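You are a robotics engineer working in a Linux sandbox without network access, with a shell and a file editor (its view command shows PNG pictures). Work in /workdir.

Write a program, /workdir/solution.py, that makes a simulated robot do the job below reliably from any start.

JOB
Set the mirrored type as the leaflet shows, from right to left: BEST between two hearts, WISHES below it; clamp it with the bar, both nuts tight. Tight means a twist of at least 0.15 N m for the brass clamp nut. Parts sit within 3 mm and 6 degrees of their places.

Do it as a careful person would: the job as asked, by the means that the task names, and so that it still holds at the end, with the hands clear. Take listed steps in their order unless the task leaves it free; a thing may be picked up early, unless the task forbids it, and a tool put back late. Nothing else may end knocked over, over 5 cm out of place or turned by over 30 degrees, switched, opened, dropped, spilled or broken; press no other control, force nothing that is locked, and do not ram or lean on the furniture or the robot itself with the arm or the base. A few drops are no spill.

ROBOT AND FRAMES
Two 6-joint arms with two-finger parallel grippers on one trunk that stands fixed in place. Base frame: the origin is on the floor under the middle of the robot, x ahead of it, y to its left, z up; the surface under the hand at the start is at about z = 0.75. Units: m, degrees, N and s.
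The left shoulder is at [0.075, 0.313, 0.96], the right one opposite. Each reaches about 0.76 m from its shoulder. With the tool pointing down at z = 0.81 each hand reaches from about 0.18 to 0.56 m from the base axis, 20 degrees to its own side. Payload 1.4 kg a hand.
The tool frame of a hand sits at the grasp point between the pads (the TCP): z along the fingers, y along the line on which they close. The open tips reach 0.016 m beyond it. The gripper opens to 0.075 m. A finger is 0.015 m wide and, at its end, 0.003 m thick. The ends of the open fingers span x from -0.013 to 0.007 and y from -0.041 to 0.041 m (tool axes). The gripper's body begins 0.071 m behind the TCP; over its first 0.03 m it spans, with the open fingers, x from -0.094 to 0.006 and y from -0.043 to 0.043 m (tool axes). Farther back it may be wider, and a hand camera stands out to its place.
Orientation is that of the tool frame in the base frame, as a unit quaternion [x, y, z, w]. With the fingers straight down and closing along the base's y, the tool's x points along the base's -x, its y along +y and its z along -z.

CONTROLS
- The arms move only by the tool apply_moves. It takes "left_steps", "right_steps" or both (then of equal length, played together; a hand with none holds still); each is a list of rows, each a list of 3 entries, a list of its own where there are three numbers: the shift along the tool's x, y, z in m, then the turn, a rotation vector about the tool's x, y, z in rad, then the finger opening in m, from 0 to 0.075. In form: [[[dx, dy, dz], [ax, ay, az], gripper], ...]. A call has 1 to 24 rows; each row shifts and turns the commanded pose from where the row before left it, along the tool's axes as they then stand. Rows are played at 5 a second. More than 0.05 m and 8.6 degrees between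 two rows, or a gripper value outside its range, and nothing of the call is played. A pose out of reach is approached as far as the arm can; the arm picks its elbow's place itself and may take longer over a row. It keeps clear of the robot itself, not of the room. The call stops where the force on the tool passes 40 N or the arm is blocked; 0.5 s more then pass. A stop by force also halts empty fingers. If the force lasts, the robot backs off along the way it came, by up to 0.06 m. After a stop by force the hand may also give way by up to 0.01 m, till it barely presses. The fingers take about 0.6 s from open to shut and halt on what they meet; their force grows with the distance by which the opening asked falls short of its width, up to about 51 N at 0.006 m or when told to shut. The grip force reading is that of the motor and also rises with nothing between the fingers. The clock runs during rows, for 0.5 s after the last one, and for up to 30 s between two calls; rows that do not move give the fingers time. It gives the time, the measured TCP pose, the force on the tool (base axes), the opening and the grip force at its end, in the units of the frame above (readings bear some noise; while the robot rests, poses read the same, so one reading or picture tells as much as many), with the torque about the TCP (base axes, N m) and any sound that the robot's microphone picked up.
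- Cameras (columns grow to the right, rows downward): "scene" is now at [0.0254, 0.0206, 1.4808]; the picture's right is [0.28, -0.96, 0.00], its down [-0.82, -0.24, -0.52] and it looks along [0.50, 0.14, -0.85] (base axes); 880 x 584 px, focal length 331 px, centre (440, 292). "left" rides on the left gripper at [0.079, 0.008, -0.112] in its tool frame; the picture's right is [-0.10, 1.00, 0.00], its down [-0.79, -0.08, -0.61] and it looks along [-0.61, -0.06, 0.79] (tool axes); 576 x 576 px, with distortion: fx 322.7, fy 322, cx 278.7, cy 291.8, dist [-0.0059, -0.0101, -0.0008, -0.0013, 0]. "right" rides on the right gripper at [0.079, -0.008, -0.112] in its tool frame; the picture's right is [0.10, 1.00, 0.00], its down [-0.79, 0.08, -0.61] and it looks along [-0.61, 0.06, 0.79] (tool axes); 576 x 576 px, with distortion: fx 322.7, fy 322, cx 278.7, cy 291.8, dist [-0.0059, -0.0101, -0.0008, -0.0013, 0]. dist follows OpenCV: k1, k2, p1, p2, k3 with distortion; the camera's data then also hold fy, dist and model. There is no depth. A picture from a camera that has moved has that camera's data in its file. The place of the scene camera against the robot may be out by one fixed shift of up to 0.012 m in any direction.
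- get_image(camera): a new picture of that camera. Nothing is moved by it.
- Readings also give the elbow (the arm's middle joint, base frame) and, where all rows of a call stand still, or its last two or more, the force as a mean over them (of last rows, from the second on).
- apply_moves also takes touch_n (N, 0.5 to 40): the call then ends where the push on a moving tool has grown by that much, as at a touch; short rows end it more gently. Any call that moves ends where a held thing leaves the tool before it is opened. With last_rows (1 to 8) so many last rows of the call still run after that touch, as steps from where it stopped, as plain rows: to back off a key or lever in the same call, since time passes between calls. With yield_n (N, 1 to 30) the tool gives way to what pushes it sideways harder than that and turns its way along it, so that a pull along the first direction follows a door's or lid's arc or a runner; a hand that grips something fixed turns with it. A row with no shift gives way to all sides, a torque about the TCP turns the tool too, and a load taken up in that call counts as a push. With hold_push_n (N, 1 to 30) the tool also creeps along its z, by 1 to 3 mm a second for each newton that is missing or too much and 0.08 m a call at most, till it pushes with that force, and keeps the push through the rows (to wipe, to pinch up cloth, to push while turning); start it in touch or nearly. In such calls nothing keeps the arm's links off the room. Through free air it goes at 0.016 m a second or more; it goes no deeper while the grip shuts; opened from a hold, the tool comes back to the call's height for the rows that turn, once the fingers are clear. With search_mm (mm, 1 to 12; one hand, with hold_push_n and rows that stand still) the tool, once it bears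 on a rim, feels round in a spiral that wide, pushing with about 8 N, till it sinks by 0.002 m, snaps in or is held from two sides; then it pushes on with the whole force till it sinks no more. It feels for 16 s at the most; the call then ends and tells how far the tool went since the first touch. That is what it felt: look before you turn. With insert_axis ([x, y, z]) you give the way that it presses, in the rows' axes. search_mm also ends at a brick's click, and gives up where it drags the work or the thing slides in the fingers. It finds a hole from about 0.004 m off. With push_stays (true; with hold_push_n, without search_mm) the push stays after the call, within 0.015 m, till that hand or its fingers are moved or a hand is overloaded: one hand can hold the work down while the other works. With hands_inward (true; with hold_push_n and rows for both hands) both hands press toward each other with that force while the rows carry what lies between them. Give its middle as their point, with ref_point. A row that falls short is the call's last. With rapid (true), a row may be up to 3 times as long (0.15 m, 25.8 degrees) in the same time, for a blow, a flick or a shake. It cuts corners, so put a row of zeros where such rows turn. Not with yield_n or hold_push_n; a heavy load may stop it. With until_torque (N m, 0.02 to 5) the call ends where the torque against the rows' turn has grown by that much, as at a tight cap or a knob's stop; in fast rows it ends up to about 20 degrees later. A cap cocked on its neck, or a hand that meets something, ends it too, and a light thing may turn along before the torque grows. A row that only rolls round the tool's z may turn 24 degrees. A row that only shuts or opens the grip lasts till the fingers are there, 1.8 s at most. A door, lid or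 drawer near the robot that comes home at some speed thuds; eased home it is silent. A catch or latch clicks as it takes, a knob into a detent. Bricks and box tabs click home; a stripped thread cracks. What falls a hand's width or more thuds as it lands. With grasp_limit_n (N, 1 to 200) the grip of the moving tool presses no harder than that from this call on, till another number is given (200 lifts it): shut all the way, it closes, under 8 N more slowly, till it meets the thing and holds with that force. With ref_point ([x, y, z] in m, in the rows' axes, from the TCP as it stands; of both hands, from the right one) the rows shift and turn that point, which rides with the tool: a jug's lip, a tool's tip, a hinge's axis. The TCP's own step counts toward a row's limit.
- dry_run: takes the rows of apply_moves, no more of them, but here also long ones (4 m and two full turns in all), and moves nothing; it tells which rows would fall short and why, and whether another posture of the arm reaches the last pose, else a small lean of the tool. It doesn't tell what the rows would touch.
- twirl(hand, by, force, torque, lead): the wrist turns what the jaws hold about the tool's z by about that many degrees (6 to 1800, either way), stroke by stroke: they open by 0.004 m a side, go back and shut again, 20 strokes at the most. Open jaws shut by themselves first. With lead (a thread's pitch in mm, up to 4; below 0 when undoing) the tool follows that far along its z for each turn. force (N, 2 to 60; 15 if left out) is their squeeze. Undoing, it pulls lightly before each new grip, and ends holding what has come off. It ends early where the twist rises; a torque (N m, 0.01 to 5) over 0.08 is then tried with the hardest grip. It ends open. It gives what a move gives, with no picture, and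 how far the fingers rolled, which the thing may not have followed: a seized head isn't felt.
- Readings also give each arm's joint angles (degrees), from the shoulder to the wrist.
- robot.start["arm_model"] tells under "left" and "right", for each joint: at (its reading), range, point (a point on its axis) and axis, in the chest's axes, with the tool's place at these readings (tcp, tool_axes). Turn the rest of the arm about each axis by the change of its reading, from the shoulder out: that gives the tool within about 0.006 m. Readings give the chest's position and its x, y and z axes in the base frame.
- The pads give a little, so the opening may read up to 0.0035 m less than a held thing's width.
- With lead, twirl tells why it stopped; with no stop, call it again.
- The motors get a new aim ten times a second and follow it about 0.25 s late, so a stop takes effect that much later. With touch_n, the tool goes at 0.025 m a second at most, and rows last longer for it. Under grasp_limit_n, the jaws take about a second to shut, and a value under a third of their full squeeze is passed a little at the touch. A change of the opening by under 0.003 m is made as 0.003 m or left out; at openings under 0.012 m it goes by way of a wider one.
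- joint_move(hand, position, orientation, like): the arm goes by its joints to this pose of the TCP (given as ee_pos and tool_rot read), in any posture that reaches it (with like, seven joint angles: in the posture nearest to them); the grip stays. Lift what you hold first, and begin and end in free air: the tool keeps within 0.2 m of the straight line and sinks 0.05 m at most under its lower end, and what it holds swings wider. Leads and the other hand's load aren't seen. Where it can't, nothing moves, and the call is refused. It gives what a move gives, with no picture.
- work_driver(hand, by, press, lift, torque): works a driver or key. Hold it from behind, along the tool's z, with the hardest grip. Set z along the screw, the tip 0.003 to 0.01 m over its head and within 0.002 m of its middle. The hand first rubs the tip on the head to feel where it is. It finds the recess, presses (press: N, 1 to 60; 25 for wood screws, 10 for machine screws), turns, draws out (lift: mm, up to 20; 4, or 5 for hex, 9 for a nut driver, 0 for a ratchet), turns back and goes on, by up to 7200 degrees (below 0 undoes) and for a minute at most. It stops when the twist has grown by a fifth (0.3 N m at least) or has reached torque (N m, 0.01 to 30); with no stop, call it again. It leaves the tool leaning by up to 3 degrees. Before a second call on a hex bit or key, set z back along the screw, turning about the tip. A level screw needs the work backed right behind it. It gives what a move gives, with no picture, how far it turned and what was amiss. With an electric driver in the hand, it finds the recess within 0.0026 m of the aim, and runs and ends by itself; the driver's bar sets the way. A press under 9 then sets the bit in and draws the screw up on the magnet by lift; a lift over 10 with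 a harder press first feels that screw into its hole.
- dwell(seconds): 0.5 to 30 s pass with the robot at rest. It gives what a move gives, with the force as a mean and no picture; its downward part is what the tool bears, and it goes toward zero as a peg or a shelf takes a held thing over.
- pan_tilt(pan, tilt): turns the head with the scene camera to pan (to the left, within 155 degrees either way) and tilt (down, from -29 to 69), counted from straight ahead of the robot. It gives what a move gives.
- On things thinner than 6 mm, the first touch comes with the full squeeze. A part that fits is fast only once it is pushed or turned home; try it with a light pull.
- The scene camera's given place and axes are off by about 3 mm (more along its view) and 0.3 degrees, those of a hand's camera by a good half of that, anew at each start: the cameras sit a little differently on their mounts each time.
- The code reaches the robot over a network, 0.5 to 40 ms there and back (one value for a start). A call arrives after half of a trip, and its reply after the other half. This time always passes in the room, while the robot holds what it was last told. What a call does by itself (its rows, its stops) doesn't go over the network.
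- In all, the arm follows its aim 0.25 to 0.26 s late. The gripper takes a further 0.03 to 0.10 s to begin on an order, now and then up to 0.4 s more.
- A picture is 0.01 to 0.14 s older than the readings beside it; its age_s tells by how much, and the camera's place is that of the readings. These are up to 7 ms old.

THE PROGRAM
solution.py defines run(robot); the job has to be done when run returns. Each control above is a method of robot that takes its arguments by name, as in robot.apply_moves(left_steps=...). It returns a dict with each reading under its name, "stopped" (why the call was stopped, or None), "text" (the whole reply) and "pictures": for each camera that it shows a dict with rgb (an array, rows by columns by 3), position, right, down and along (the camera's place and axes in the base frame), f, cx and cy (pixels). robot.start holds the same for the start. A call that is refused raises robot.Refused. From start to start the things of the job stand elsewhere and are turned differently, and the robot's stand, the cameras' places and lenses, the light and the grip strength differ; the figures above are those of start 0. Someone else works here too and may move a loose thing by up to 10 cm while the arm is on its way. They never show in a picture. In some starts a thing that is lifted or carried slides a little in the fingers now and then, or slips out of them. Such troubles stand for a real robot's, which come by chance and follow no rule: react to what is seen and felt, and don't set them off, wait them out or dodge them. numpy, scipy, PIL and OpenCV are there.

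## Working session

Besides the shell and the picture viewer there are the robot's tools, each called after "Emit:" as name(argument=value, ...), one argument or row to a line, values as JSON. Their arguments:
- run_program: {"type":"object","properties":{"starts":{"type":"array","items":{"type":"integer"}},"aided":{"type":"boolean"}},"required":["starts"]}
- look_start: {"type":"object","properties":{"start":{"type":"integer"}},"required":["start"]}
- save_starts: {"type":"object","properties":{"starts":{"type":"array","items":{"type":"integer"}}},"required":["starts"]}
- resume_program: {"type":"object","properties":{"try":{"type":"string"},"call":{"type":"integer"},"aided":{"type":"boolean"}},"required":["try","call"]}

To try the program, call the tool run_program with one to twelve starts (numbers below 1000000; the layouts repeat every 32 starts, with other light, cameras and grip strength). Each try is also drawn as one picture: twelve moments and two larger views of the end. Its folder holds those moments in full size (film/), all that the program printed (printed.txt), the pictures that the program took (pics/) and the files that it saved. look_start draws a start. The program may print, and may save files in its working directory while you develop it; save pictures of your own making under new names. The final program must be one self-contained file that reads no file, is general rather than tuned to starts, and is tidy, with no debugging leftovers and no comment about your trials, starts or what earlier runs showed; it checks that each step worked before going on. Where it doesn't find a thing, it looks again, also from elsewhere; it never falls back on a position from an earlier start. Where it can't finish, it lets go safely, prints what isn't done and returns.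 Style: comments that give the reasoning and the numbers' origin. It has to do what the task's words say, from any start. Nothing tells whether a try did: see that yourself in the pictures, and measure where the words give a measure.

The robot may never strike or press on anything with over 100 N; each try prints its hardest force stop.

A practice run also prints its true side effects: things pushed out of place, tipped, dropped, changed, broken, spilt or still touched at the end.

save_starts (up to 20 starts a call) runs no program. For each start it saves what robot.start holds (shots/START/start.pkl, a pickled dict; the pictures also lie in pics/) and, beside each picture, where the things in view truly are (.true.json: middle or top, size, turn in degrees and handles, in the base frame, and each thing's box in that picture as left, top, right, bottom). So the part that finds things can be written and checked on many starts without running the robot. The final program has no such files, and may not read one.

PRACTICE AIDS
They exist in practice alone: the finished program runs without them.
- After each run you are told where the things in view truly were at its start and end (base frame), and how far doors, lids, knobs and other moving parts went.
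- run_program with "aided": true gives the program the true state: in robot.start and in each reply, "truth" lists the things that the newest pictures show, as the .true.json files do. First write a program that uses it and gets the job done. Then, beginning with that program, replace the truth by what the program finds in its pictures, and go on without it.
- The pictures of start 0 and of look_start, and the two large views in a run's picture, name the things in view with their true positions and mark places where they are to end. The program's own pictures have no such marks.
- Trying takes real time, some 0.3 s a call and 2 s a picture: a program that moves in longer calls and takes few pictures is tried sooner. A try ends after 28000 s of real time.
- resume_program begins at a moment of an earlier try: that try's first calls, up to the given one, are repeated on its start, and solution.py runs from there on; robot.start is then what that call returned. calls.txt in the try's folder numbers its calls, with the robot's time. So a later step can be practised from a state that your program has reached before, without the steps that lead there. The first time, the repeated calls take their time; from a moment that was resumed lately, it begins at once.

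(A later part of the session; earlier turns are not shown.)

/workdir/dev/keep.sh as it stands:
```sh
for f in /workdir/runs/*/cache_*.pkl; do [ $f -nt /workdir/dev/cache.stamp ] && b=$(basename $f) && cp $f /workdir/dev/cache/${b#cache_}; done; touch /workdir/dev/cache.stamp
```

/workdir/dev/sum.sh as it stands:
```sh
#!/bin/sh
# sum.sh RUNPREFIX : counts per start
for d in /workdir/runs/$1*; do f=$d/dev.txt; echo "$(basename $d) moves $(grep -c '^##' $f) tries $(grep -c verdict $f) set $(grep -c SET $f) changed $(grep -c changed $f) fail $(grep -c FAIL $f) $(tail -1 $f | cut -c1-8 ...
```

Emit:
run_program(
  starts=[0,1,2,3,7,9,10,14],
  aided=true,
)

```text
start 0: the program ran to its end; ended at 1204 s after 799 calls; force stops 0; side effects: none; picture: runs/027_start0/film.png
truly, at the start (base frame, m): heart type block middle [0.367, 0.367, 0.76], turned 137.0 degrees; letter b type block middle [0.557, -0.202, 0.774], turned 0.0 degrees; letter e type block middle [0.519, 0.284, 0.774], turned 43.0 degrees; letter s type block middle [0.357, -0.13, 0.765], turned -133.0 degrees; letter t type block middle [0.448, 0.399, 0.76], turned -176.0 degrees; heart type block middle [0.254, -0.139, 0.765], turned -60.0 degrees; letter w type block middle [0.567, 0.391, 0.76], turned 109.0 degrees; letter i type block middle [0.439, -0.214, 0.774], turned -100.0 degrees; letter s type block middle [0.394, -0.264, 0.774], turned 16.0 degrees; letter h type block middle [0.451, -0.287, 0.774], turned 69.0 degrees; letter e type block middle [0.549, 0.22, 0.774], turned -90.0 degrees; letter s type block middle [0.364, 0.301, 0.76], turned -14.0 degrees; clamp bar middle [0.551, 0.04, 0.771], turned -90.0 degrees; brass clamp nut middle [0.499, -0.152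, 0.764], turned 17.0 degrees; brass clamp nut middle [0.424, -0.169, 0.764], turned -164.0 degrees; letter a type block middle [0.489, 0.33, 0.774], turned -90.0 degrees
truly, at the end (base frame, m): heart type block middle [0.476, 0.101, 0.78], turned -90.0 degrees; letter b type block middle [0.476, 0.005, 0.78], turned -91.0 degrees; letter e type block middle [0.432, 0.077, 0.78], turned -90.0 degrees; letter s type block middle [0.476, 0.053, 0.78], turned -90.0 degrees; letter t type block middle [0.476, 0.077, 0.78], turned -90.0 degrees; heart type block middle [0.476, -0.019, 0.78], turned -90.0 degrees; letter w type block middle [0.432, -0.018, 0.78], turned -90.0 degrees; letter i type block middle [0.432, 0.005, 0.78], turned -90.0 degrees; letter s type block middle [0.432, 0.029, 0.78], turned -90.0 degrees; letter h type block middle [0.432, 0.053, 0.78], turned -90.0 degrees; letter e type block middle [0.476, 0.029, 0.78], turned -91.0 degrees; letter s type block middle [0.432, 0.102, 0.78], turned -91.0 degrees; clamp bar middle [0.453, 0.042, 0.777], turned -90.0 degrees; brass clamp nut middle [0.454, -0.067, 0.786], turned -138.0 degrees; brass clamp nut middle [0.454, 0.149, 0.785], turned 83.0 degrees; letter a type block middle [0.489, 0.331, 0.774], turned -90.0 degrees
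The type is set and clamped, and both nuts are tight.

start 1: the program ran to its end; ended at 1177 s after 817 calls; force stops 0; side effects: none; picture: runs/027_start1/film.png
truly, at the start (base frame, m): heart type block middle [0.428, 0.391, 0.76], turned -54.0 degrees; letter b type block middle [0.283, -0.138, 0.765], turned 76.0 degrees; letter e type block middle [0.478, 0.399, 0.76], turned -45.0 degrees; letter s type block middle [0.457, -0.2, 0.774], turned -20.0 degrees; letter t type block middle [0.533, 0.31, 0.774], turned 25.0 degrees; heart type block middle [0.554, -0.192, 0.774], turned 18.0 degrees; letter w type block middle [0.54, 0.396, 0.76], turned -19.0 degrees; letter i type block middle [0.336, -0.197, 0.765], turned -63.0 degrees; letter s type block middle [0.353, -0.142, 0.765], turned 65.0 degrees; letter h type block middle [0.451, -0.139, 0.774], turned 180.0 degrees; letter e type block middle [0.604, 0.181, 0.76], turned -120.0 degrees; letter s type block middle [0.427, 0.302, 0.774], turned 22.0 degrees; clamp bar middle [0.551, 0.04, 0.771], turned -90.0 degrees; brass clamp nut middle [0.513, -0.144, 0.764], turned -68.0 degrees; brass clamp nut middle [0.264, -0.246, 0.755], turned -175.0 degrees; letter n type block middle [0.429, 0.22, 0.774], turned -90.0 degrees
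truly, at the end (base frame, m): heart type block middle [0.476, 0.101, 0.78], turned -90.0 degrees; letter b type block middle [0.476, 0.005, 0.78], turned -90.0 degrees; letter e type block middle [0.476, 0.029, 0.78], turned -90.0 degrees; letter s type block middle [0.432, 0.101, 0.78], turned -90.0 degrees; letter t type block middle [0.476, 0.077, 0.78], turned -90.0 degrees; heart type block middle [0.476, -0.019, 0.78], turned -89.0 degrees; letter w type block middle [0.432, -0.019, 0.78], turned -90.0 degrees; letter i type block middle [0.432, 0.005, 0.78], turned 90.0 degrees; letter s type block middle [0.432, 0.029, 0.78], turned -90.0 degrees; letter h type block middle [0.432, 0.053, 0.78], turned -90.0 degrees; letter e type block middle [0.432, 0.077, 0.78], turned -90.0 degrees; letter s type block middle [0.476, 0.053, 0.78], turned -90.0 degrees; clamp bar middle [0.453, 0.041, 0.777], turned -90.0 degrees; brass clamp nut middle [0.454, -0.067, 0.786], turned -170.0 degrees; brass clamp nut middle [0.454, 0.149, 0.785], turned 138.0 degrees; letter a type block middle [0.489, 0.331, 0.774], turned -90.0 degrees
The type is set and clamped, and both nuts are tight.

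start 2: the program ran to its end; ended at 730 s after 526 calls; force stops 0; side effects: none; picture: runs/027_start2/film.png
truly, at the start (base frame, m): heart type block middle [0.422, 0.283, 0.774], turned 77.0 degrees; letter b type block middle [0.349, -0.221, 0.765], turned -31.0 degrees; letter e type block middle [0.355, 0.216, 0.76], turned 157.0 degrees; letter s type block middle [0.535, -0.185, 0.774], turned 26.0 degrees; letter t type block middle [0.552, 0.247, 0.774], turned 170.0 degrees; heart type block middle [0.537, -0.264, 0.774], turned 47.0 degrees; letter w type block middle [0.501, 0.396, 0.76], turned 60.0 degrees; letter i type block middle [0.252, -0.128, 0.765], turned 14.0 degrees; letter s type block middle [0.386, -0.317, 0.76], turned -157.0 degrees; letter h type block middle [0.465, -0.32, 0.76], turned -63.0 degrees; letter e type block middle [0.565, 0.327, 0.774], turned -6.0 degrees; letter s type block middle [0.357, 0.383, 0.764], turned 61.0 degrees; clamp bar middle [0.551, 0.04, 0.771], turned -90.0 degrees; brass clamp nut middle [0.419, -0.187, 0.764], turned -41.0 degrees; brass clamp nut middle [0.378, -0.122, 0.762], turned 90.0 degrees; letter n type block middle [0.429, 0.22, 0.774], turned -90.0 degrees
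truly, at the end (base frame, m): heart type block middle [0.476, -0.02, 0.78], turned -90.0 degrees; letter b type block middle [0.476, 0.035, 0.781], turned -90.0 degrees; letter e type block middle [0.355, 0.216, 0.76], turned 157.0 degrees; letter s type block middle [0.535, -0.185, 0.774], turned 26.0 degrees; letter t type block middle [0.552, 0.247, 0.774], turned 170.0 degrees; heart type block middle [0.537, -0.264, 0.774], turned 47.0 degrees; letter w type block middle [0.337, 0.1, 0.76], turned -60.0 degrees; letter i type block middle [0.252, -0.128, 0.765], turned 14.0 degrees; letter s type block middle [0.386, -0.317, 0.76], turned -157.0 degrees; letter h type block middle [0.465, -0.32, 0.76], turned -63.0 degrees; letter e type block middle [0.565, 0.327, 0.774], turned -6.0 degrees; letter s type block middle [0.357, 0.383, 0.764], turned 61.0 degrees; clamp bar middle [0.551, 0.04, 0.771], turned -90.0 degrees; brass clamp nut middle [0.419, -0.187, 0.764], turned -41.0 degrees; brass clamp nut middle [0.378, -0.122, 0.762], turned 90.0 degrees; letter a type block middle [0.489, 0.33, 0.774], turned -90.0 degrees
Not done: setting the type, laying the bar, tightening the nuts (the block is out of reach).

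start 3: the program ran to its end; ended at 2193 s after 1616 calls; force stops 1, the hardest at 40 N; side effects: none; picture: runs/027_start3/film.png
truly, at the start (base frame, m): heart type block middle [0.479, 0.275, 0.774], turned -90.0 degrees; letter b type block middle [0.449, -0.174, 0.774], turned -165.0 degrees; letter e type block middle [0.591, 0.349, 0.774], turned -79.0 degrees; letter s type block middle [0.506, -0.249, 0.774], turned -98.0 degrees; letter t type block middle [0.67, 0.082, 0.76], turned -80.0 degrees; heart type block middle [0.358, -0.132, 0.765], turned 86.0 degrees; letter i type block middle [0.519, -0.203, 0.774], turned 33.0 degrees; letter s type block middle [0.518, -0.302, 0.77], turned -28.0 degrees; letter h type block middle [0.572, -0.309, 0.769], turned -136.0 degrees; letter e type block middle [0.451, 0.32, 0.774], turned 33.0 degrees; letter s type block middle [0.441, 0.368, 0.774], turned -176.0 degrees; clamp bar middle [0.601, 0.04, 0.771], turned -90.0 degrees; brass clamp nut middle [0.351, -0.213, 0.755], turned -132.0 degrees; brass clamp nut middle [0.46, -0.221, 0.764], turned 24.0 degrees; letter n type block middle [0.479, 0.22, 0.774], turned -90.0 degrees; steel type chase middle [0.505, 0.04, 0.775], turned -90.0 degrees
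truly, at the end (base frame, m): heart type block middle [0.528, 0.098, 0.78], turned -90.0 degrees; letter b type block middle [0.528, 0.002, 0.78], turned -90.0 degrees; letter e type block middle [0.485, 0.074, 0.78], turned -90.0 degrees; letter s type block middle [0.528, 0.05, 0.78], turned -90.0 degrees; letter t type block middle [0.528, 0.074, 0.78], turned -90.0 degrees; heart type block middle [0.528, -0.022, 0.78], turned -90.0 degrees; letter w type block middle [0.484, -0.022, 0.78], turned -90.0 degrees; letter i type block middle [0.484, 0.002, 0.78], turned 89.0 degrees; letter s type block middle [0.484, 0.026, 0.78], turned -91.0 degrees; letter h type block middle [0.484, 0.05, 0.78], turned -90.0 degrees; letter e type block middle [0.528, 0.026, 0.78], turned -90.0 degrees; letter s type block middle [0.485, 0.098, 0.78], turned -90.0 degrees; clamp bar middle [0.505, 0.038, 0.777], turned -90.0 degrees; brass clamp nut middle [0.506, -0.07, 0.786], turned 44.0 degrees; brass clamp nut middle [0.507, 0.146, 0.785], turned -82.0 degrees; letter a type block middle [0.541, 0.329, 0.774], turned -90.0 degrees
truly, parts that move: desk top right drawer slides from 0 (shut) to 330 (open) mm: 0 at the start, 0 to 0 on the way, 0 at the end
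The type is set and clamped, and both nuts are tight.

start 7: the program ran to its end; ended at 1306 s after 885 calls; force stops 1, the hardest at 40 N; side effects: none; picture: runs/027_start7/film.png
truly, at the start (base frame, m): heart type block middle [0.436, 0.352, 0.774], turned 5.0 degrees; letter b type block middle [0.404, -0.279, 0.774], turned -79.0 degrees; letter e type block middle [0.519, 0.408, 0.764], turned -164.0 degrees; letter s type block middle [0.516, -0.155, 0.774], turned 115.0 degrees; letter t type block middle [0.558, 0.279, 0.774], turned 85.0 degrees; heart type block middle [0.375, -0.197, 0.77], turned 113.0 degrees; letter w type block middle [0.488, 0.261, 0.774], turned -93.0 degrees; letter i type block middle [0.228, -0.132, 0.765], turned -160.0 degrees; letter s type block middle [0.409, -0.124, 0.774], turned -153.0 degrees; letter h type block middle [0.545, -0.215, 0.774], turned 138.0 degrees; letter e type block middle [0.532, 0.232, 0.774], turned 88.0 degrees; letter s type block middle [0.363, 0.334, 0.76], turned -21.0 degrees; clamp bar middle [0.551, 0.04, 0.771], turned -90.0 degrees; brass clamp nut middle [0.452, -0.31, 0.755], turned 107.0 degrees; brass clamp nut middle [0.511, -0.288, 0.764], turned -49.0 degrees; letter a type block middle [0.489, 0.33, 0.774], turned -90.0 degrees
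truly, at the end (base frame, m): heart type block middle [0.476, -0.019, 0.78], turned -90.0 degrees; letter b type block middle [0.477, 0.005, 0.78], turned -90.0 degrees; letter e type block middle [0.433, 0.077, 0.78], turned -91.0 degrees; letter s type block middle [0.476, 0.052, 0.78], turned -90.0 degrees; letter t type block middle [0.477, 0.077, 0.78], turned -91.0 degrees; heart type block middle [0.477, 0.101, 0.78], turned -90.0 degrees; letter w type block middle [0.432, -0.019, 0.78], turned -90.0 degrees; letter i type block middle [0.433, 0.005, 0.78], turned 90.0 degrees; letter s type block middle [0.433, 0.029, 0.78], turned -90.0 degrees; letter h type block middle [0.433, 0.053, 0.78], turned -90.0 degrees; letter e type block middle [0.476, 0.029, 0.78], turned -90.0 degrees; letter s type block middle [0.433, 0.101, 0.78], turned -90.0 degrees; clamp bar middle [0.454, 0.041, 0.777], turned -90.0 degrees; brass clamp nut middle [0.454, -0.067, 0.786], turned -4.0 degrees; brass clamp nut middle [0.455, 0.149, 0.785], turned -113.0 degrees; letter a type block middle [0.489, 0.33, 0.774], turned -90.0 degrees
The type is set and clamped, and both nuts are tight.

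start 9: the program ran to its end; ended at 1180 s after 743 calls; force stops 0; side effects: none; picture: runs/027_start9/film.png
truly, at the start (base frame, m): heart type block middle [0.46, 0.243, 0.76], turned 67.0 degrees; letter b type block middle [0.491, -0.422, 0.774], turned -79.0 degrees; letter e type block middle [0.515, 0.113, 0.774], turned -131.0 degrees; letter s type block middle [0.507, -0.3, 0.774], turned -106.0 degrees; letter t type block middle [0.418, 0.224, 0.76], turned -45.0 degrees; heart type block middle [0.56, -0.419, 0.774], turned 88.0 degrees; letter w type block middle [0.571, 0.118, 0.774], turned -157.0 degrees; letter i type block middle [0.363, -0.277, 0.765], turned -132.0 degrees; letter s type block middle [0.38, -0.446, 0.765], turned -123.0 degrees; letter h type block middle [0.609, -0.273, 0.774], turned 172.0 degrees; letter e type block middle [0.607, 0.058, 0.774], turned 127.0 degrees; letter s type block middle [0.465, 0.115, 0.774], turned 44.0 degrees; clamp bar middle [0.601, -0.11, 0.771], turned -90.0 degrees; brass clamp nut middle [0.407, -0.385, 0.755], turned -1.0 degrees; steel type chase middle [0.505, -0.11, 0.775], turned -90.0 degrees; wood type board middle [0.535, -0.11, 0.758], turned -90.0 degrees
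truly, at the end (base frame, m): heart type block middle [0.527, -0.05, 0.78], turned -90.0 degrees; letter b type block middle [0.526, -0.146, 0.78], turned -90.0 degrees; letter e type block middle [0.526, -0.122, 0.78], turned -90.0 degrees; letter s type block middle [0.482, -0.121, 0.78], turned -90.0 degrees; letter t type block middle [0.526, -0.074, 0.78], turned -90.0 degrees; heart type block middle [0.526, -0.17, 0.78], turned -90.0 degrees; letter w type block middle [0.482, -0.169, 0.78], turned -90.0 degrees; letter i type block middle [0.482, -0.146, 0.78], turned -90.0 degrees; letter s type block middle [0.526, -0.098, 0.78], turned -90.0 degrees; letter h type block middle [0.482, -0.098, 0.78], turned -90.0 degrees; letter e type block middle [0.482, -0.074, 0.78], turned -91.0 degrees; letter s type block middle [0.483, -0.05, 0.78], turned -91.0 degrees; clamp bar middle [0.504, -0.11, 0.777], turned 90.0 degrees; brass clamp nut middle [0.504, -0.218, 0.786], turned 119.0 degrees; brass clamp nut middle [0.505, -0.002, 0.785], turned -133.0 degrees; desk top left drawer middle [0.462, 0.439, 0.636], slid to 0.0 (shut 0.0, open 0.33)
truly, parts that move: desk top left drawer slides from 0 (shut) to 330 (open) mm: 0 at the start, 0 to 0 on the way, 0 at the end; desk top right drawer slides from 0 (shut) to 330 (open) mm: 0 at the start, 0 to 0 on the way, 0 at the end
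The type is set and clamped, and both nuts are tight.

start 10: the program ran to its end; ended at 1299 s after 1099 calls; force stops 0; side effects: none; picture: runs/027_start10/film.png
truly, at the start (base frame, m): letter b type block middle [0.519, -0.144, 0.774], turned 107.0 degrees; letter e type block middle [0.457, 0.446, 0.76], turned -107.0 degrees; letter s type block middle [0.553, -0.252, 0.77], turned 31.0 degrees; heart type block middle [0.378, -0.206, 0.765], turned -45.0 degrees; letter i type block middle [0.525, -0.19, 0.774], turned -2.0 degrees; letter s type block middle [0.496, -0.077, 0.774], turned 139.0 degrees; letter h type block middle [0.597, -0.082, 0.774], turned 66.0 degrees; letter e type block middle [0.599, 0.27, 0.774], turned -90.0 degrees; letter s type block middle [0.527, 0.432, 0.77], turned -145.0 degrees; clamp bar middle [0.601, 0.09, 0.771], turned -90.0 degrees; brass clamp nut middle [0.384, -0.106, 0.755], turned 132.0 degrees; brass clamp nut middle [0.3, -0.077, 0.755], turned 93.0 degrees; letter n type block middle [0.479, 0.27, 0.774], turned -90.0 degrees; steel type chase middle [0.505, 0.09, 0.775], turned -90.0 degrees; letter f type block middle [0.539, 0.27, 0.774], turned -90.0 degrees; desk top right drawer middle [0.462, -0.462, 0.636], slid to 0.0 (shut 0.0, open 0.33)
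truly, at the end (base frame, m): heart type block middle [0.527, 0.03, 0.78], turned -89.0 degrees; letter b type block middle [0.527, 0.054, 0.78], turned -90.0 degrees; letter e type block middle [0.483, 0.126, 0.78], turned -90.0 degrees; letter s type block middle [0.483, 0.078, 0.78], turned -91.0 degrees; letter t type block middle [0.527, 0.126, 0.78], turned -90.0 degrees; heart type block middle [0.528, 0.15, 0.78], turned -90.0 degrees; letter w type block middle [0.483, 0.024, 0.782], turned -90.0 degrees; letter i type block middle [0.483, 0.048, 0.782], turned 90.0 degrees; letter s type block middle [0.527, 0.102, 0.78], turned -90.0 degrees; letter h type block middle [0.483, 0.102, 0.78], turned -90.0 degrees; letter e type block middle [0.527, 0.078, 0.78], turned -90.0 degrees; letter s type block middle [0.527, 0.433, 0.77], turned -144.0 degrees; clamp bar middle [0.601, 0.09, 0.771], turned -90.0 degrees; brass clamp nut middle [0.384, -0.106, 0.755], turned 132.0 degrees; brass clamp nut middle [0.3, -0.077, 0.755], turned 93.0 degrees; letter n type block middle [0.479, 0.27, 0.774], turned -90.0 degrees
truly, parts that move: desk top right drawer slides from 0 (shut) to 330 (open) mm: 0 at the start, 0 to 0 on the way, 0 at the end; desk top left drawer slides from 0 (shut) to 330 (open) mm: 0 at the start, 0 to 0 on the way, 0 at the end
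Not done: setting the type, laying the bar, tightening the nuts (no W was found).

start 14: the program ran to its end; ended at 1558 s after 1176 calls; force stops 0; side effects: none; picture: runs/027_start14/film.png
truly, at the start (base frame, m): heart type block middle [0.461, 0.26, 0.774], turned 104.0 degrees; letter b type block middle [0.45, -0.174, 0.774], turned 28.0 degrees; letter e type block middle [0.541, 0.226, 0.774], turned 62.0 degrees; letter s type block middle [0.426, -0.272, 0.77], turned -132.0 degrees; letter t type block middle [0.6, 0.137, 0.774], turned 90.0 degrees; heart type block middle [0.544, -0.293, 0.774], turned 66.0 degrees; letter w type block middle [0.417, 0.335, 0.76], turned 118.0 degrees; letter i type block middle [0.413, -0.349, 0.76], turned 78.0 degrees; letter s type block middle [0.517, -0.172, 0.774], turned 74.0 degrees; letter h type block middle [0.546, -0.234, 0.774], turned -134.0 degrees; letter e type block middle [0.405, 0.225, 0.76], turned -96.0 degrees; letter s type block middle [0.548, 0.346, 0.76], turned 134.0 degrees; clamp bar middle [0.601, -0.01, 0.771], turned -90.0 degrees; brass clamp nut middle [0.598, -0.303, 0.764], turned 44.0 degrees; brass clamp nut middle [0.482, -0.23, 0.764], turned 133.0 degrees; letter n type block middle [0.479, 0.17, 0.774], turned -90.0 degrees
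truly, at the end (base frame, m): heart type block middle [0.527, -0.069, 0.78], turned -90.0 degrees; letter b type block middle [0.527, -0.045, 0.78], turned -90.0 degrees; letter e type block middle [0.527, -0.021, 0.78], turned -90.0 degrees; letter s type block middle [0.482, 0.05, 0.78], turned -89.0 degrees; letter t type block middle [0.527, 0.027, 0.78], turned -90.0 degrees; heart type block middle [0.527, 0.051, 0.78], turned -89.0 degrees; letter w type block middle [0.483, -0.069, 0.78], turned -88.0 degrees; letter i type block middle [0.483, -0.046, 0.78], turned 91.0 degrees; letter s type block middle [0.527, 0.003, 0.78], turned -89.0 degrees; letter h type block middle [0.483, 0.002, 0.78], turned -90.0 degrees; letter e type block middle [0.482, 0.026, 0.78], turned -90.0 degrees; letter s type block middle [0.483, -0.022, 0.78], turned -90.0 degrees; clamp bar middle [0.505, -0.009, 0.777], turned -90.0 degrees; brass clamp nut middle [0.504, 0.099, 0.786], turned -66.0 degrees; brass clamp nut middle [0.506, -0.117, 0.786], turned -53.0 degrees; letter a type block middle [0.539, 0.28, 0.774], turned -90.0 degrees
truly, parts that move: desk top left drawer slides from 0 (shut) to 330 (open) mm: 0 at the start, 0 to 0 on the way, 0 at the end; desk top right drawer slides from 0 (shut) to 330 (open) mm: 0 at the start, 0 to 0 on the way, 0 at the end
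Not done: tightening the nuts (no nut was found).
```

```bash
cd /workdir && sh dev/keep.sh
sh dev/sum.sh 027; grep -c . runs/027_start*/dev.txt; grep -h "FAIL\|STOP\|changed" runs/027_start*/dev.txt | sed 's/[0-9.-]\+//g' | sort | uniq -c | sort -rn | cut -c1-200
```

```text
027_start0 moves 33 tries 15 set 12 changed 3 fail 2 >> The type is set and clamped, and both nuts are tight.
027_start1 moves 31 tries 12 set 12 changed 2 fail 1 >> The type is set and clamped, and both nuts are tight.
027_start10 moves 28 tries 12 set 11 changed 0 fail 21 >> Not done: setting the type, laying the bar, tightening the nuts (no W was fou
027_start14 moves 43 tries 13 set 12 changed 5 fail 17 >> Not done: tightening the nuts (no nut was found).
027_start2 moves 15 tries 4 set 2 changed 4 fail 10 >> Not done: setting the type, laying the bar, tightening the nuts (the block is
027_start3 moves 43 tries 12 set 12 changed 1 fail 14 >> The type is set and clamped, and both nuts are tight.
027_start7 moves 33 tries 16 set 12 changed 3 fail 7 >> The type is set and clamped, and both nuts are tight.
027_start9 moves 24 tries 13 set 12 changed 2 fail 2 >> The type is set and clamped, and both nuts are tight.
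runs/027_start0/dev.txt:376
runs/027_start1/dev.txt:386
runs/027_start10/dev.txt:354
runs/027_start14/dev.txt:402
runs/027_start2/dev.txt:98
runs/027_start3/dev.txt:612
runs/027_start7/dev.txt:414
runs/027_start9/dev.txt:373
     14    FAIL: no W was found
      8    FAIL: the block isn't where it should be
      7    FAIL: no nut was found
      6    FAIL: the heart block isn't where it should be
      6    FAIL: the I block isn't where it should be
      5    changed: the S block lies otherwise than it seemed
      4    changed: the W block lies otherwise than it seemed
      4    changed: the E block lies otherwise than it seemed
      3    changed: the I block lies otherwise than it seemed
      3    FAIL: the nut isn't where it should be
      3    FAIL: the W block isn't where it should be
      3    FAIL: the T block isn't where it should be
      3    FAIL: the S block didn't go into its pocket
      2    changed: the T block lies otherwise than it seemed
      2    STOP stopped in row  (left hand): the held thing left the tool; the commanded pose is now the measured one [, , ]
      2    FAIL: the heart block didn't go into its pocket
      2    FAIL: the bar didn't go over its stud
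      2    FAIL: the T block didn't go into its pocket
      2    FAIL: the S block isn't where it should be
      2    FAIL: the H block didn't go into its pocket
      1    changed: the heart block lies otherwise than it seemed
      1    changed: the H block lies otherwise than it seemed
      1    STOP stopped in row  (right hand): the held thing left the tool; the commanded pose is now the measured one [, , ]
      1    STOP stopped in row  (right hand): the force on the tool passed its limit at  N (the readings are from after the stop); the commanded pose is now the measured one [, , ]
      1    STOP stopped in row  (left hand): the force on the tool passed its limit at  N (the readings are from after the stop); the commanded pose is now the measured one [, , ]
      1    STOP stopped in row  (left hand): the arm was blocked; the commanded pose is now the measured one [, , ]
      1    FAIL: the right hand was stopped: stopped in row  (right hand): the force on the tool passed its limit at  N (the readings are from after the stop); the commanded pose is now the measured o
      1    FAIL: the nut is out of reach
      1    FAIL: the left hand was stopped: stopped in row  (left hand): the held thing left the tool; the commanded pose is now the measured one
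      1    FAIL: the left hand was stopped: stopped in row  (left hand): the force on the tool passed its limit at  N (the readings are from after the stop); the commanded pose is now the measured one
      1    FAIL: the left hand was stopped: stopped in row  (left hand): the arm was blocked; the commanded pose is now the measured one
      1    FAIL: the block is out of reach
      1    FAIL: the bar isn't where it should be
      1    FAIL: the bar is out of reach
      1    FAIL: the H block isn't where it should be
      1    FAIL: the E block isn't where it should be
      1    FAIL: the B block isn't where it should be
```

```bash
cd /workdir && cut -c1-190 runs/027_start2/dev.txt | head -120
```

```text
   bar 0.85 [97.79 91.93  0.12] [0. 1. 0.] [-0. -0.  1.]
   found [('B block', '0.78', [-108, -262]), ('A block', '0.70', [34, 292]), ('F block', '0.73', [35, 180]), ('N block', '0.70', [-25, 181]), ('S block', '0.78', [80, -226]), ('heart block',
CHECKPOINT survey t=81.7
## heart block left cost 1.62 at [-33. 244.   4.] up [ 0. -0.  1.] z [-0.34  0.   -0.94] w 22.0 home t=81
   FAIL: the heart block isn't where it should be
   found [('heart block', '0.79', [35, 230])]
## heart block left cost 1.62 at [ 35. 230.   4.] up [-0.  0.  1.] z [-0.34 -0.   -0.94] w 22.0 home t=103
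   reached [ 1.08 -0.77 -0.23]
   took 0.76 [-0.53  0.68  0.1 ] 0.9 0.021
   chase [-0.62  0.22  0.28] 0.79 381 1
   hover 0.77 [ 0.86 -0.59  1.15]
   above  [ 4.2 -4.5  2.5] rot [-12.2  -9.1   0.7] ('err', [-0.6, 6.6, 1.1], ([1, 6, 13], 15, -90.0))
   land   [ 5.9 -4.8 -1.3] rot [-12.1  -9.    0.7] ('err', [-0.4, 6.0, 1.9], ([3, 5, 10], 15, -90.0))
   corner [-3.  17.  -6.8] rot [-9.3 -7.8  2.5] ('err', [2.9, 5.7, 3.0], ([-2, 26, 5], 13, -88.0))
   press  [-0.8 16.2 -7. ] rot [2.8 0.7 0.9] ('err', [0.5, 7.3, 2.2], ([0, 23, 0], 3, -89.0))
   chase [-1.51 -1.1   0.09] 0.81 388 1
   verdict -6.8 [-0.43 19.77 -1.23] 13.2 0.77
   chase [ 0.58 -0.32  0.85] 0.95 390 1
   hover 0.79 [-1.3   1.93 -0.12]
   above  [ 6.5 -7.6  5. ] rot [-12.2  -9.2   0.8] ('err', [1.2, 5.8, 1.6], ([5, 2, 16], 15, -90.0))
   land   [ 5.6 -7.1 -4.1] rot [-12.4  -9.    1.1] ('err', [0.9, 5.1, 0.7], ([4, 2, 6], 15, -89.0))
   corner [-2.4 -2.1 -7.6] rot [-12.4  -8.4   0.9] ('err', [2.8, 1.2, 3.4], ([-2, 3, 5], 15, -90.0))
   press  [-0.5 -3.7 -7.7] rot [-0.9  0.2  0.2] ('err', [0.4, 3.4, 2.1], ([0, 0, 0], 0, -90.0))
   chase [ 0.04 -0.05  0.11] 0.84 362 1
   verdict -6.8 [-0.41 -2.3  -1.32] 0.5 0.74
   chase [-1.69 -2.33  0.03] 0.92 303 1
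   misses 0:0.7
   SET 0 [('heart', [-1, 0, 0], 0, -90.0)]
CHECKPOINT fill0 t=150.1
## B block left cost 2.26 at [-108. -262.   -7.] up [-0. -0.  1.] z [-0.5  -0.   -0.87] w 22.0 home t=150
   reached [-1.36 -0.83 -0.77]
   took 0.76 [-5.45  1.09  5.19] 6.0 0.0211
   chase [-1.07 -0.81 -0.24] 0.94 513 1
   hover 0.64 [ 0.4  -0.35 -0.51]
   above  [ 4.  -3.8  4. ] rot [-11.9  -8.7   0.8]
   land   [ 7.  -4.6 -1.5] rot [-12.   -9.2   0.9]
   corner [-1.1 11.  -6.8] rot [-10.1  -8.1   2.4]
   press  [-0.1 11.  -4.4] rot [1.6 0.9 1.3]
   chase [-1.99 -2.62 -1.05] 0.85 457 1
   verdict -3.6 [ 0.23 15.06  0.92] 4.9 0.58
   chase [-0.17 -0.2   0.51] 0.92 500 1
   hover 0.51 [ 0.29  0.77 -0.37]
   above  [ 5.2 -5.9  4.1] rot [-11.9  -9.    0.6]
   land   [ 6.5 -6.5 -2.3] rot [-12.   -9.4   1.1]
   corner [-2.4  9.3 -8.4] rot [-10.7  -8.    2.3]
   press  [-1.5  7.5 -5.5] rot [1.2 0.8 1.1]
   chase [-1.99 -2.1  -0.88] 0.90 470 1
   verdict -4.0 [-0.12 12.07  0.75] 4.0 0.54
   chase [-1.96 -2.43 -0.41] 0.70 420 9
   misses 0:1.1 1:9.0
   SET 1 []
   chase [ 0.67  0.22 -0.63] 0.71 642 9
   misses 0:0.7 1:9.0
   chase [ 0.73 -0.98  0.64] 0.71 676 9
   misses 0:0.7 1:9.0
   chase [-1.68  0.82 -1.14] 0.64 399 9
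   misses 0:0.0 1:9.0
   FAIL: the B block isn't where it should be
   found []
## block right cost 2.91 at [ -72. -357.  -12.] up [0. 1. 0.] z [-0.77 -0.   -0.64] w 22.0 ('stop', array([-180.,  -60.]), array([0.  , 0.17, 0.98])) t=230
   changed: the S block lies otherwise than it seemed
## block left cost 3.18 at [-98. 344.  -6.] up [-0.98  0.   -0.18] z [-0.51 -0.   -0.86] w 20.0 ('stop', array([-120.,   60.]), array([-0.5 ,  0.  ,  0.87])) t=240
   changed: the S block lies otherwise than it seemed
## block left cost 3.98 at [ 45. 356.  -9.] up [-0.  1.  0.] z [-0. -0. -1.] w 22.0 ('stop', array([-120.,   60.]), array([0., 1., 0.])) t=246
   reached [0.36 0.35 1.  ]
   took 0.85 [ 1.25  1.05 -0.74] 0.1 0.0209
   put block 0.84 [1.02 0.11 0.09] 0.5
## block right cost 2.84 at [-119.   60.  -11.] up [0. 1. 0.] z [-0.64 -0.   -0.77] w 22.0 ('stop', array([-180.,  -60.]), array([0.  , 0.17, 0.98])) t=267
   changed: the W block lies otherwise than it seemed
## block left cost 4.27 at [-101.  178.  -12.] up [-0.  1.  0.] z [-0.17  0.   -0.98] w 22.0 ('stop', array([-120.,  -60.]), array([0., 1., 0.])) t=276
   changed: the E block lies otherwise than it seemed
   found [('block', '0.57', [22, -2])]
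## block left cost 3.31 at [22. -2.  7.] up [0. 1. 0.] z [-0.64 -0.   -0.77] w 22.0 ('stop', array([-180.,  120.]), array([0.  , 0.17, 0.98])) t=338
   FAIL: the block isn't where it should be
   found [('block', '0.48', [22, -6])]
## block left cost 2.88 at [22. -6. 11.] up [0. 1. 0.] z [-0.64 -0.   -0.77] w 22.0 ('stop', array([-180.,  -60.]), array([0.  , 0.17, 0.98])) t=376
   FAIL: the block isn't where it should be
   found [('block', '0.36', [22, -6])]
   found []
   found []
## block left cost 2.91 at [22. -6. 10.] up [0. 1. 0.] z [-0.64 -0.   -0.77] w 22.0 ('stop', array([-180.,  -60.]), array([0.  , 0.17, 0.98])) t=523
   FAIL: the block isn't where it should be
   found [('block', '0.27', [22, -7])]
## block left cost 2.99 at [22. -7.  9.] up [-0.  1.  0.] z [-0.64  0.   -0.77] w 22.0 ('stop', array([-180.,  -60.]), array([0.  , 0.17, 0.98])) t=559
   FAIL: the block isn't where it should be
   found [('block', '0.16', [22, -6])]
## block left cost 2.93 at [22. -6. 10.] up [0. 1. 0.] z [-0.64 -0.   -0.77] w 22.0 ('stop', array([-180.,  -60.]), array([0.  , 0.17, 0.98])) t=594
   FAIL: the block isn't where it should be
   found [('block', '0.06', [23, -5])]
## block left cost 2.91 at [23. -5. 10.] up [-0.  1.  0.] z [-0.64  0.   -0.77] w 22.0 ('stop', array([-180.,  -60.]), array([0.  , 0.17, 0.98])) t=629
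   FAIL: the block isn't where it should be
   found [('block', '0.45', [23, 7])]
## block right cost 2.81 at [23.  7. 11.] up [0. 1. 0.] z [-0.77 -0.   -0.64] w 22.0 ('stop', array([-180.,  -60.]), array([0.  , 0.17, 0.98])) t=664
   FAIL: the block isn't where it should be
   found [('block', '-0.05', [25, -5])]
   FAIL: the block is out of reach
   found [('block', '0.02', [21, -7])]
>> Not done: setting the type, laying the bar, tightening the nuts (the block is out of reach).
```

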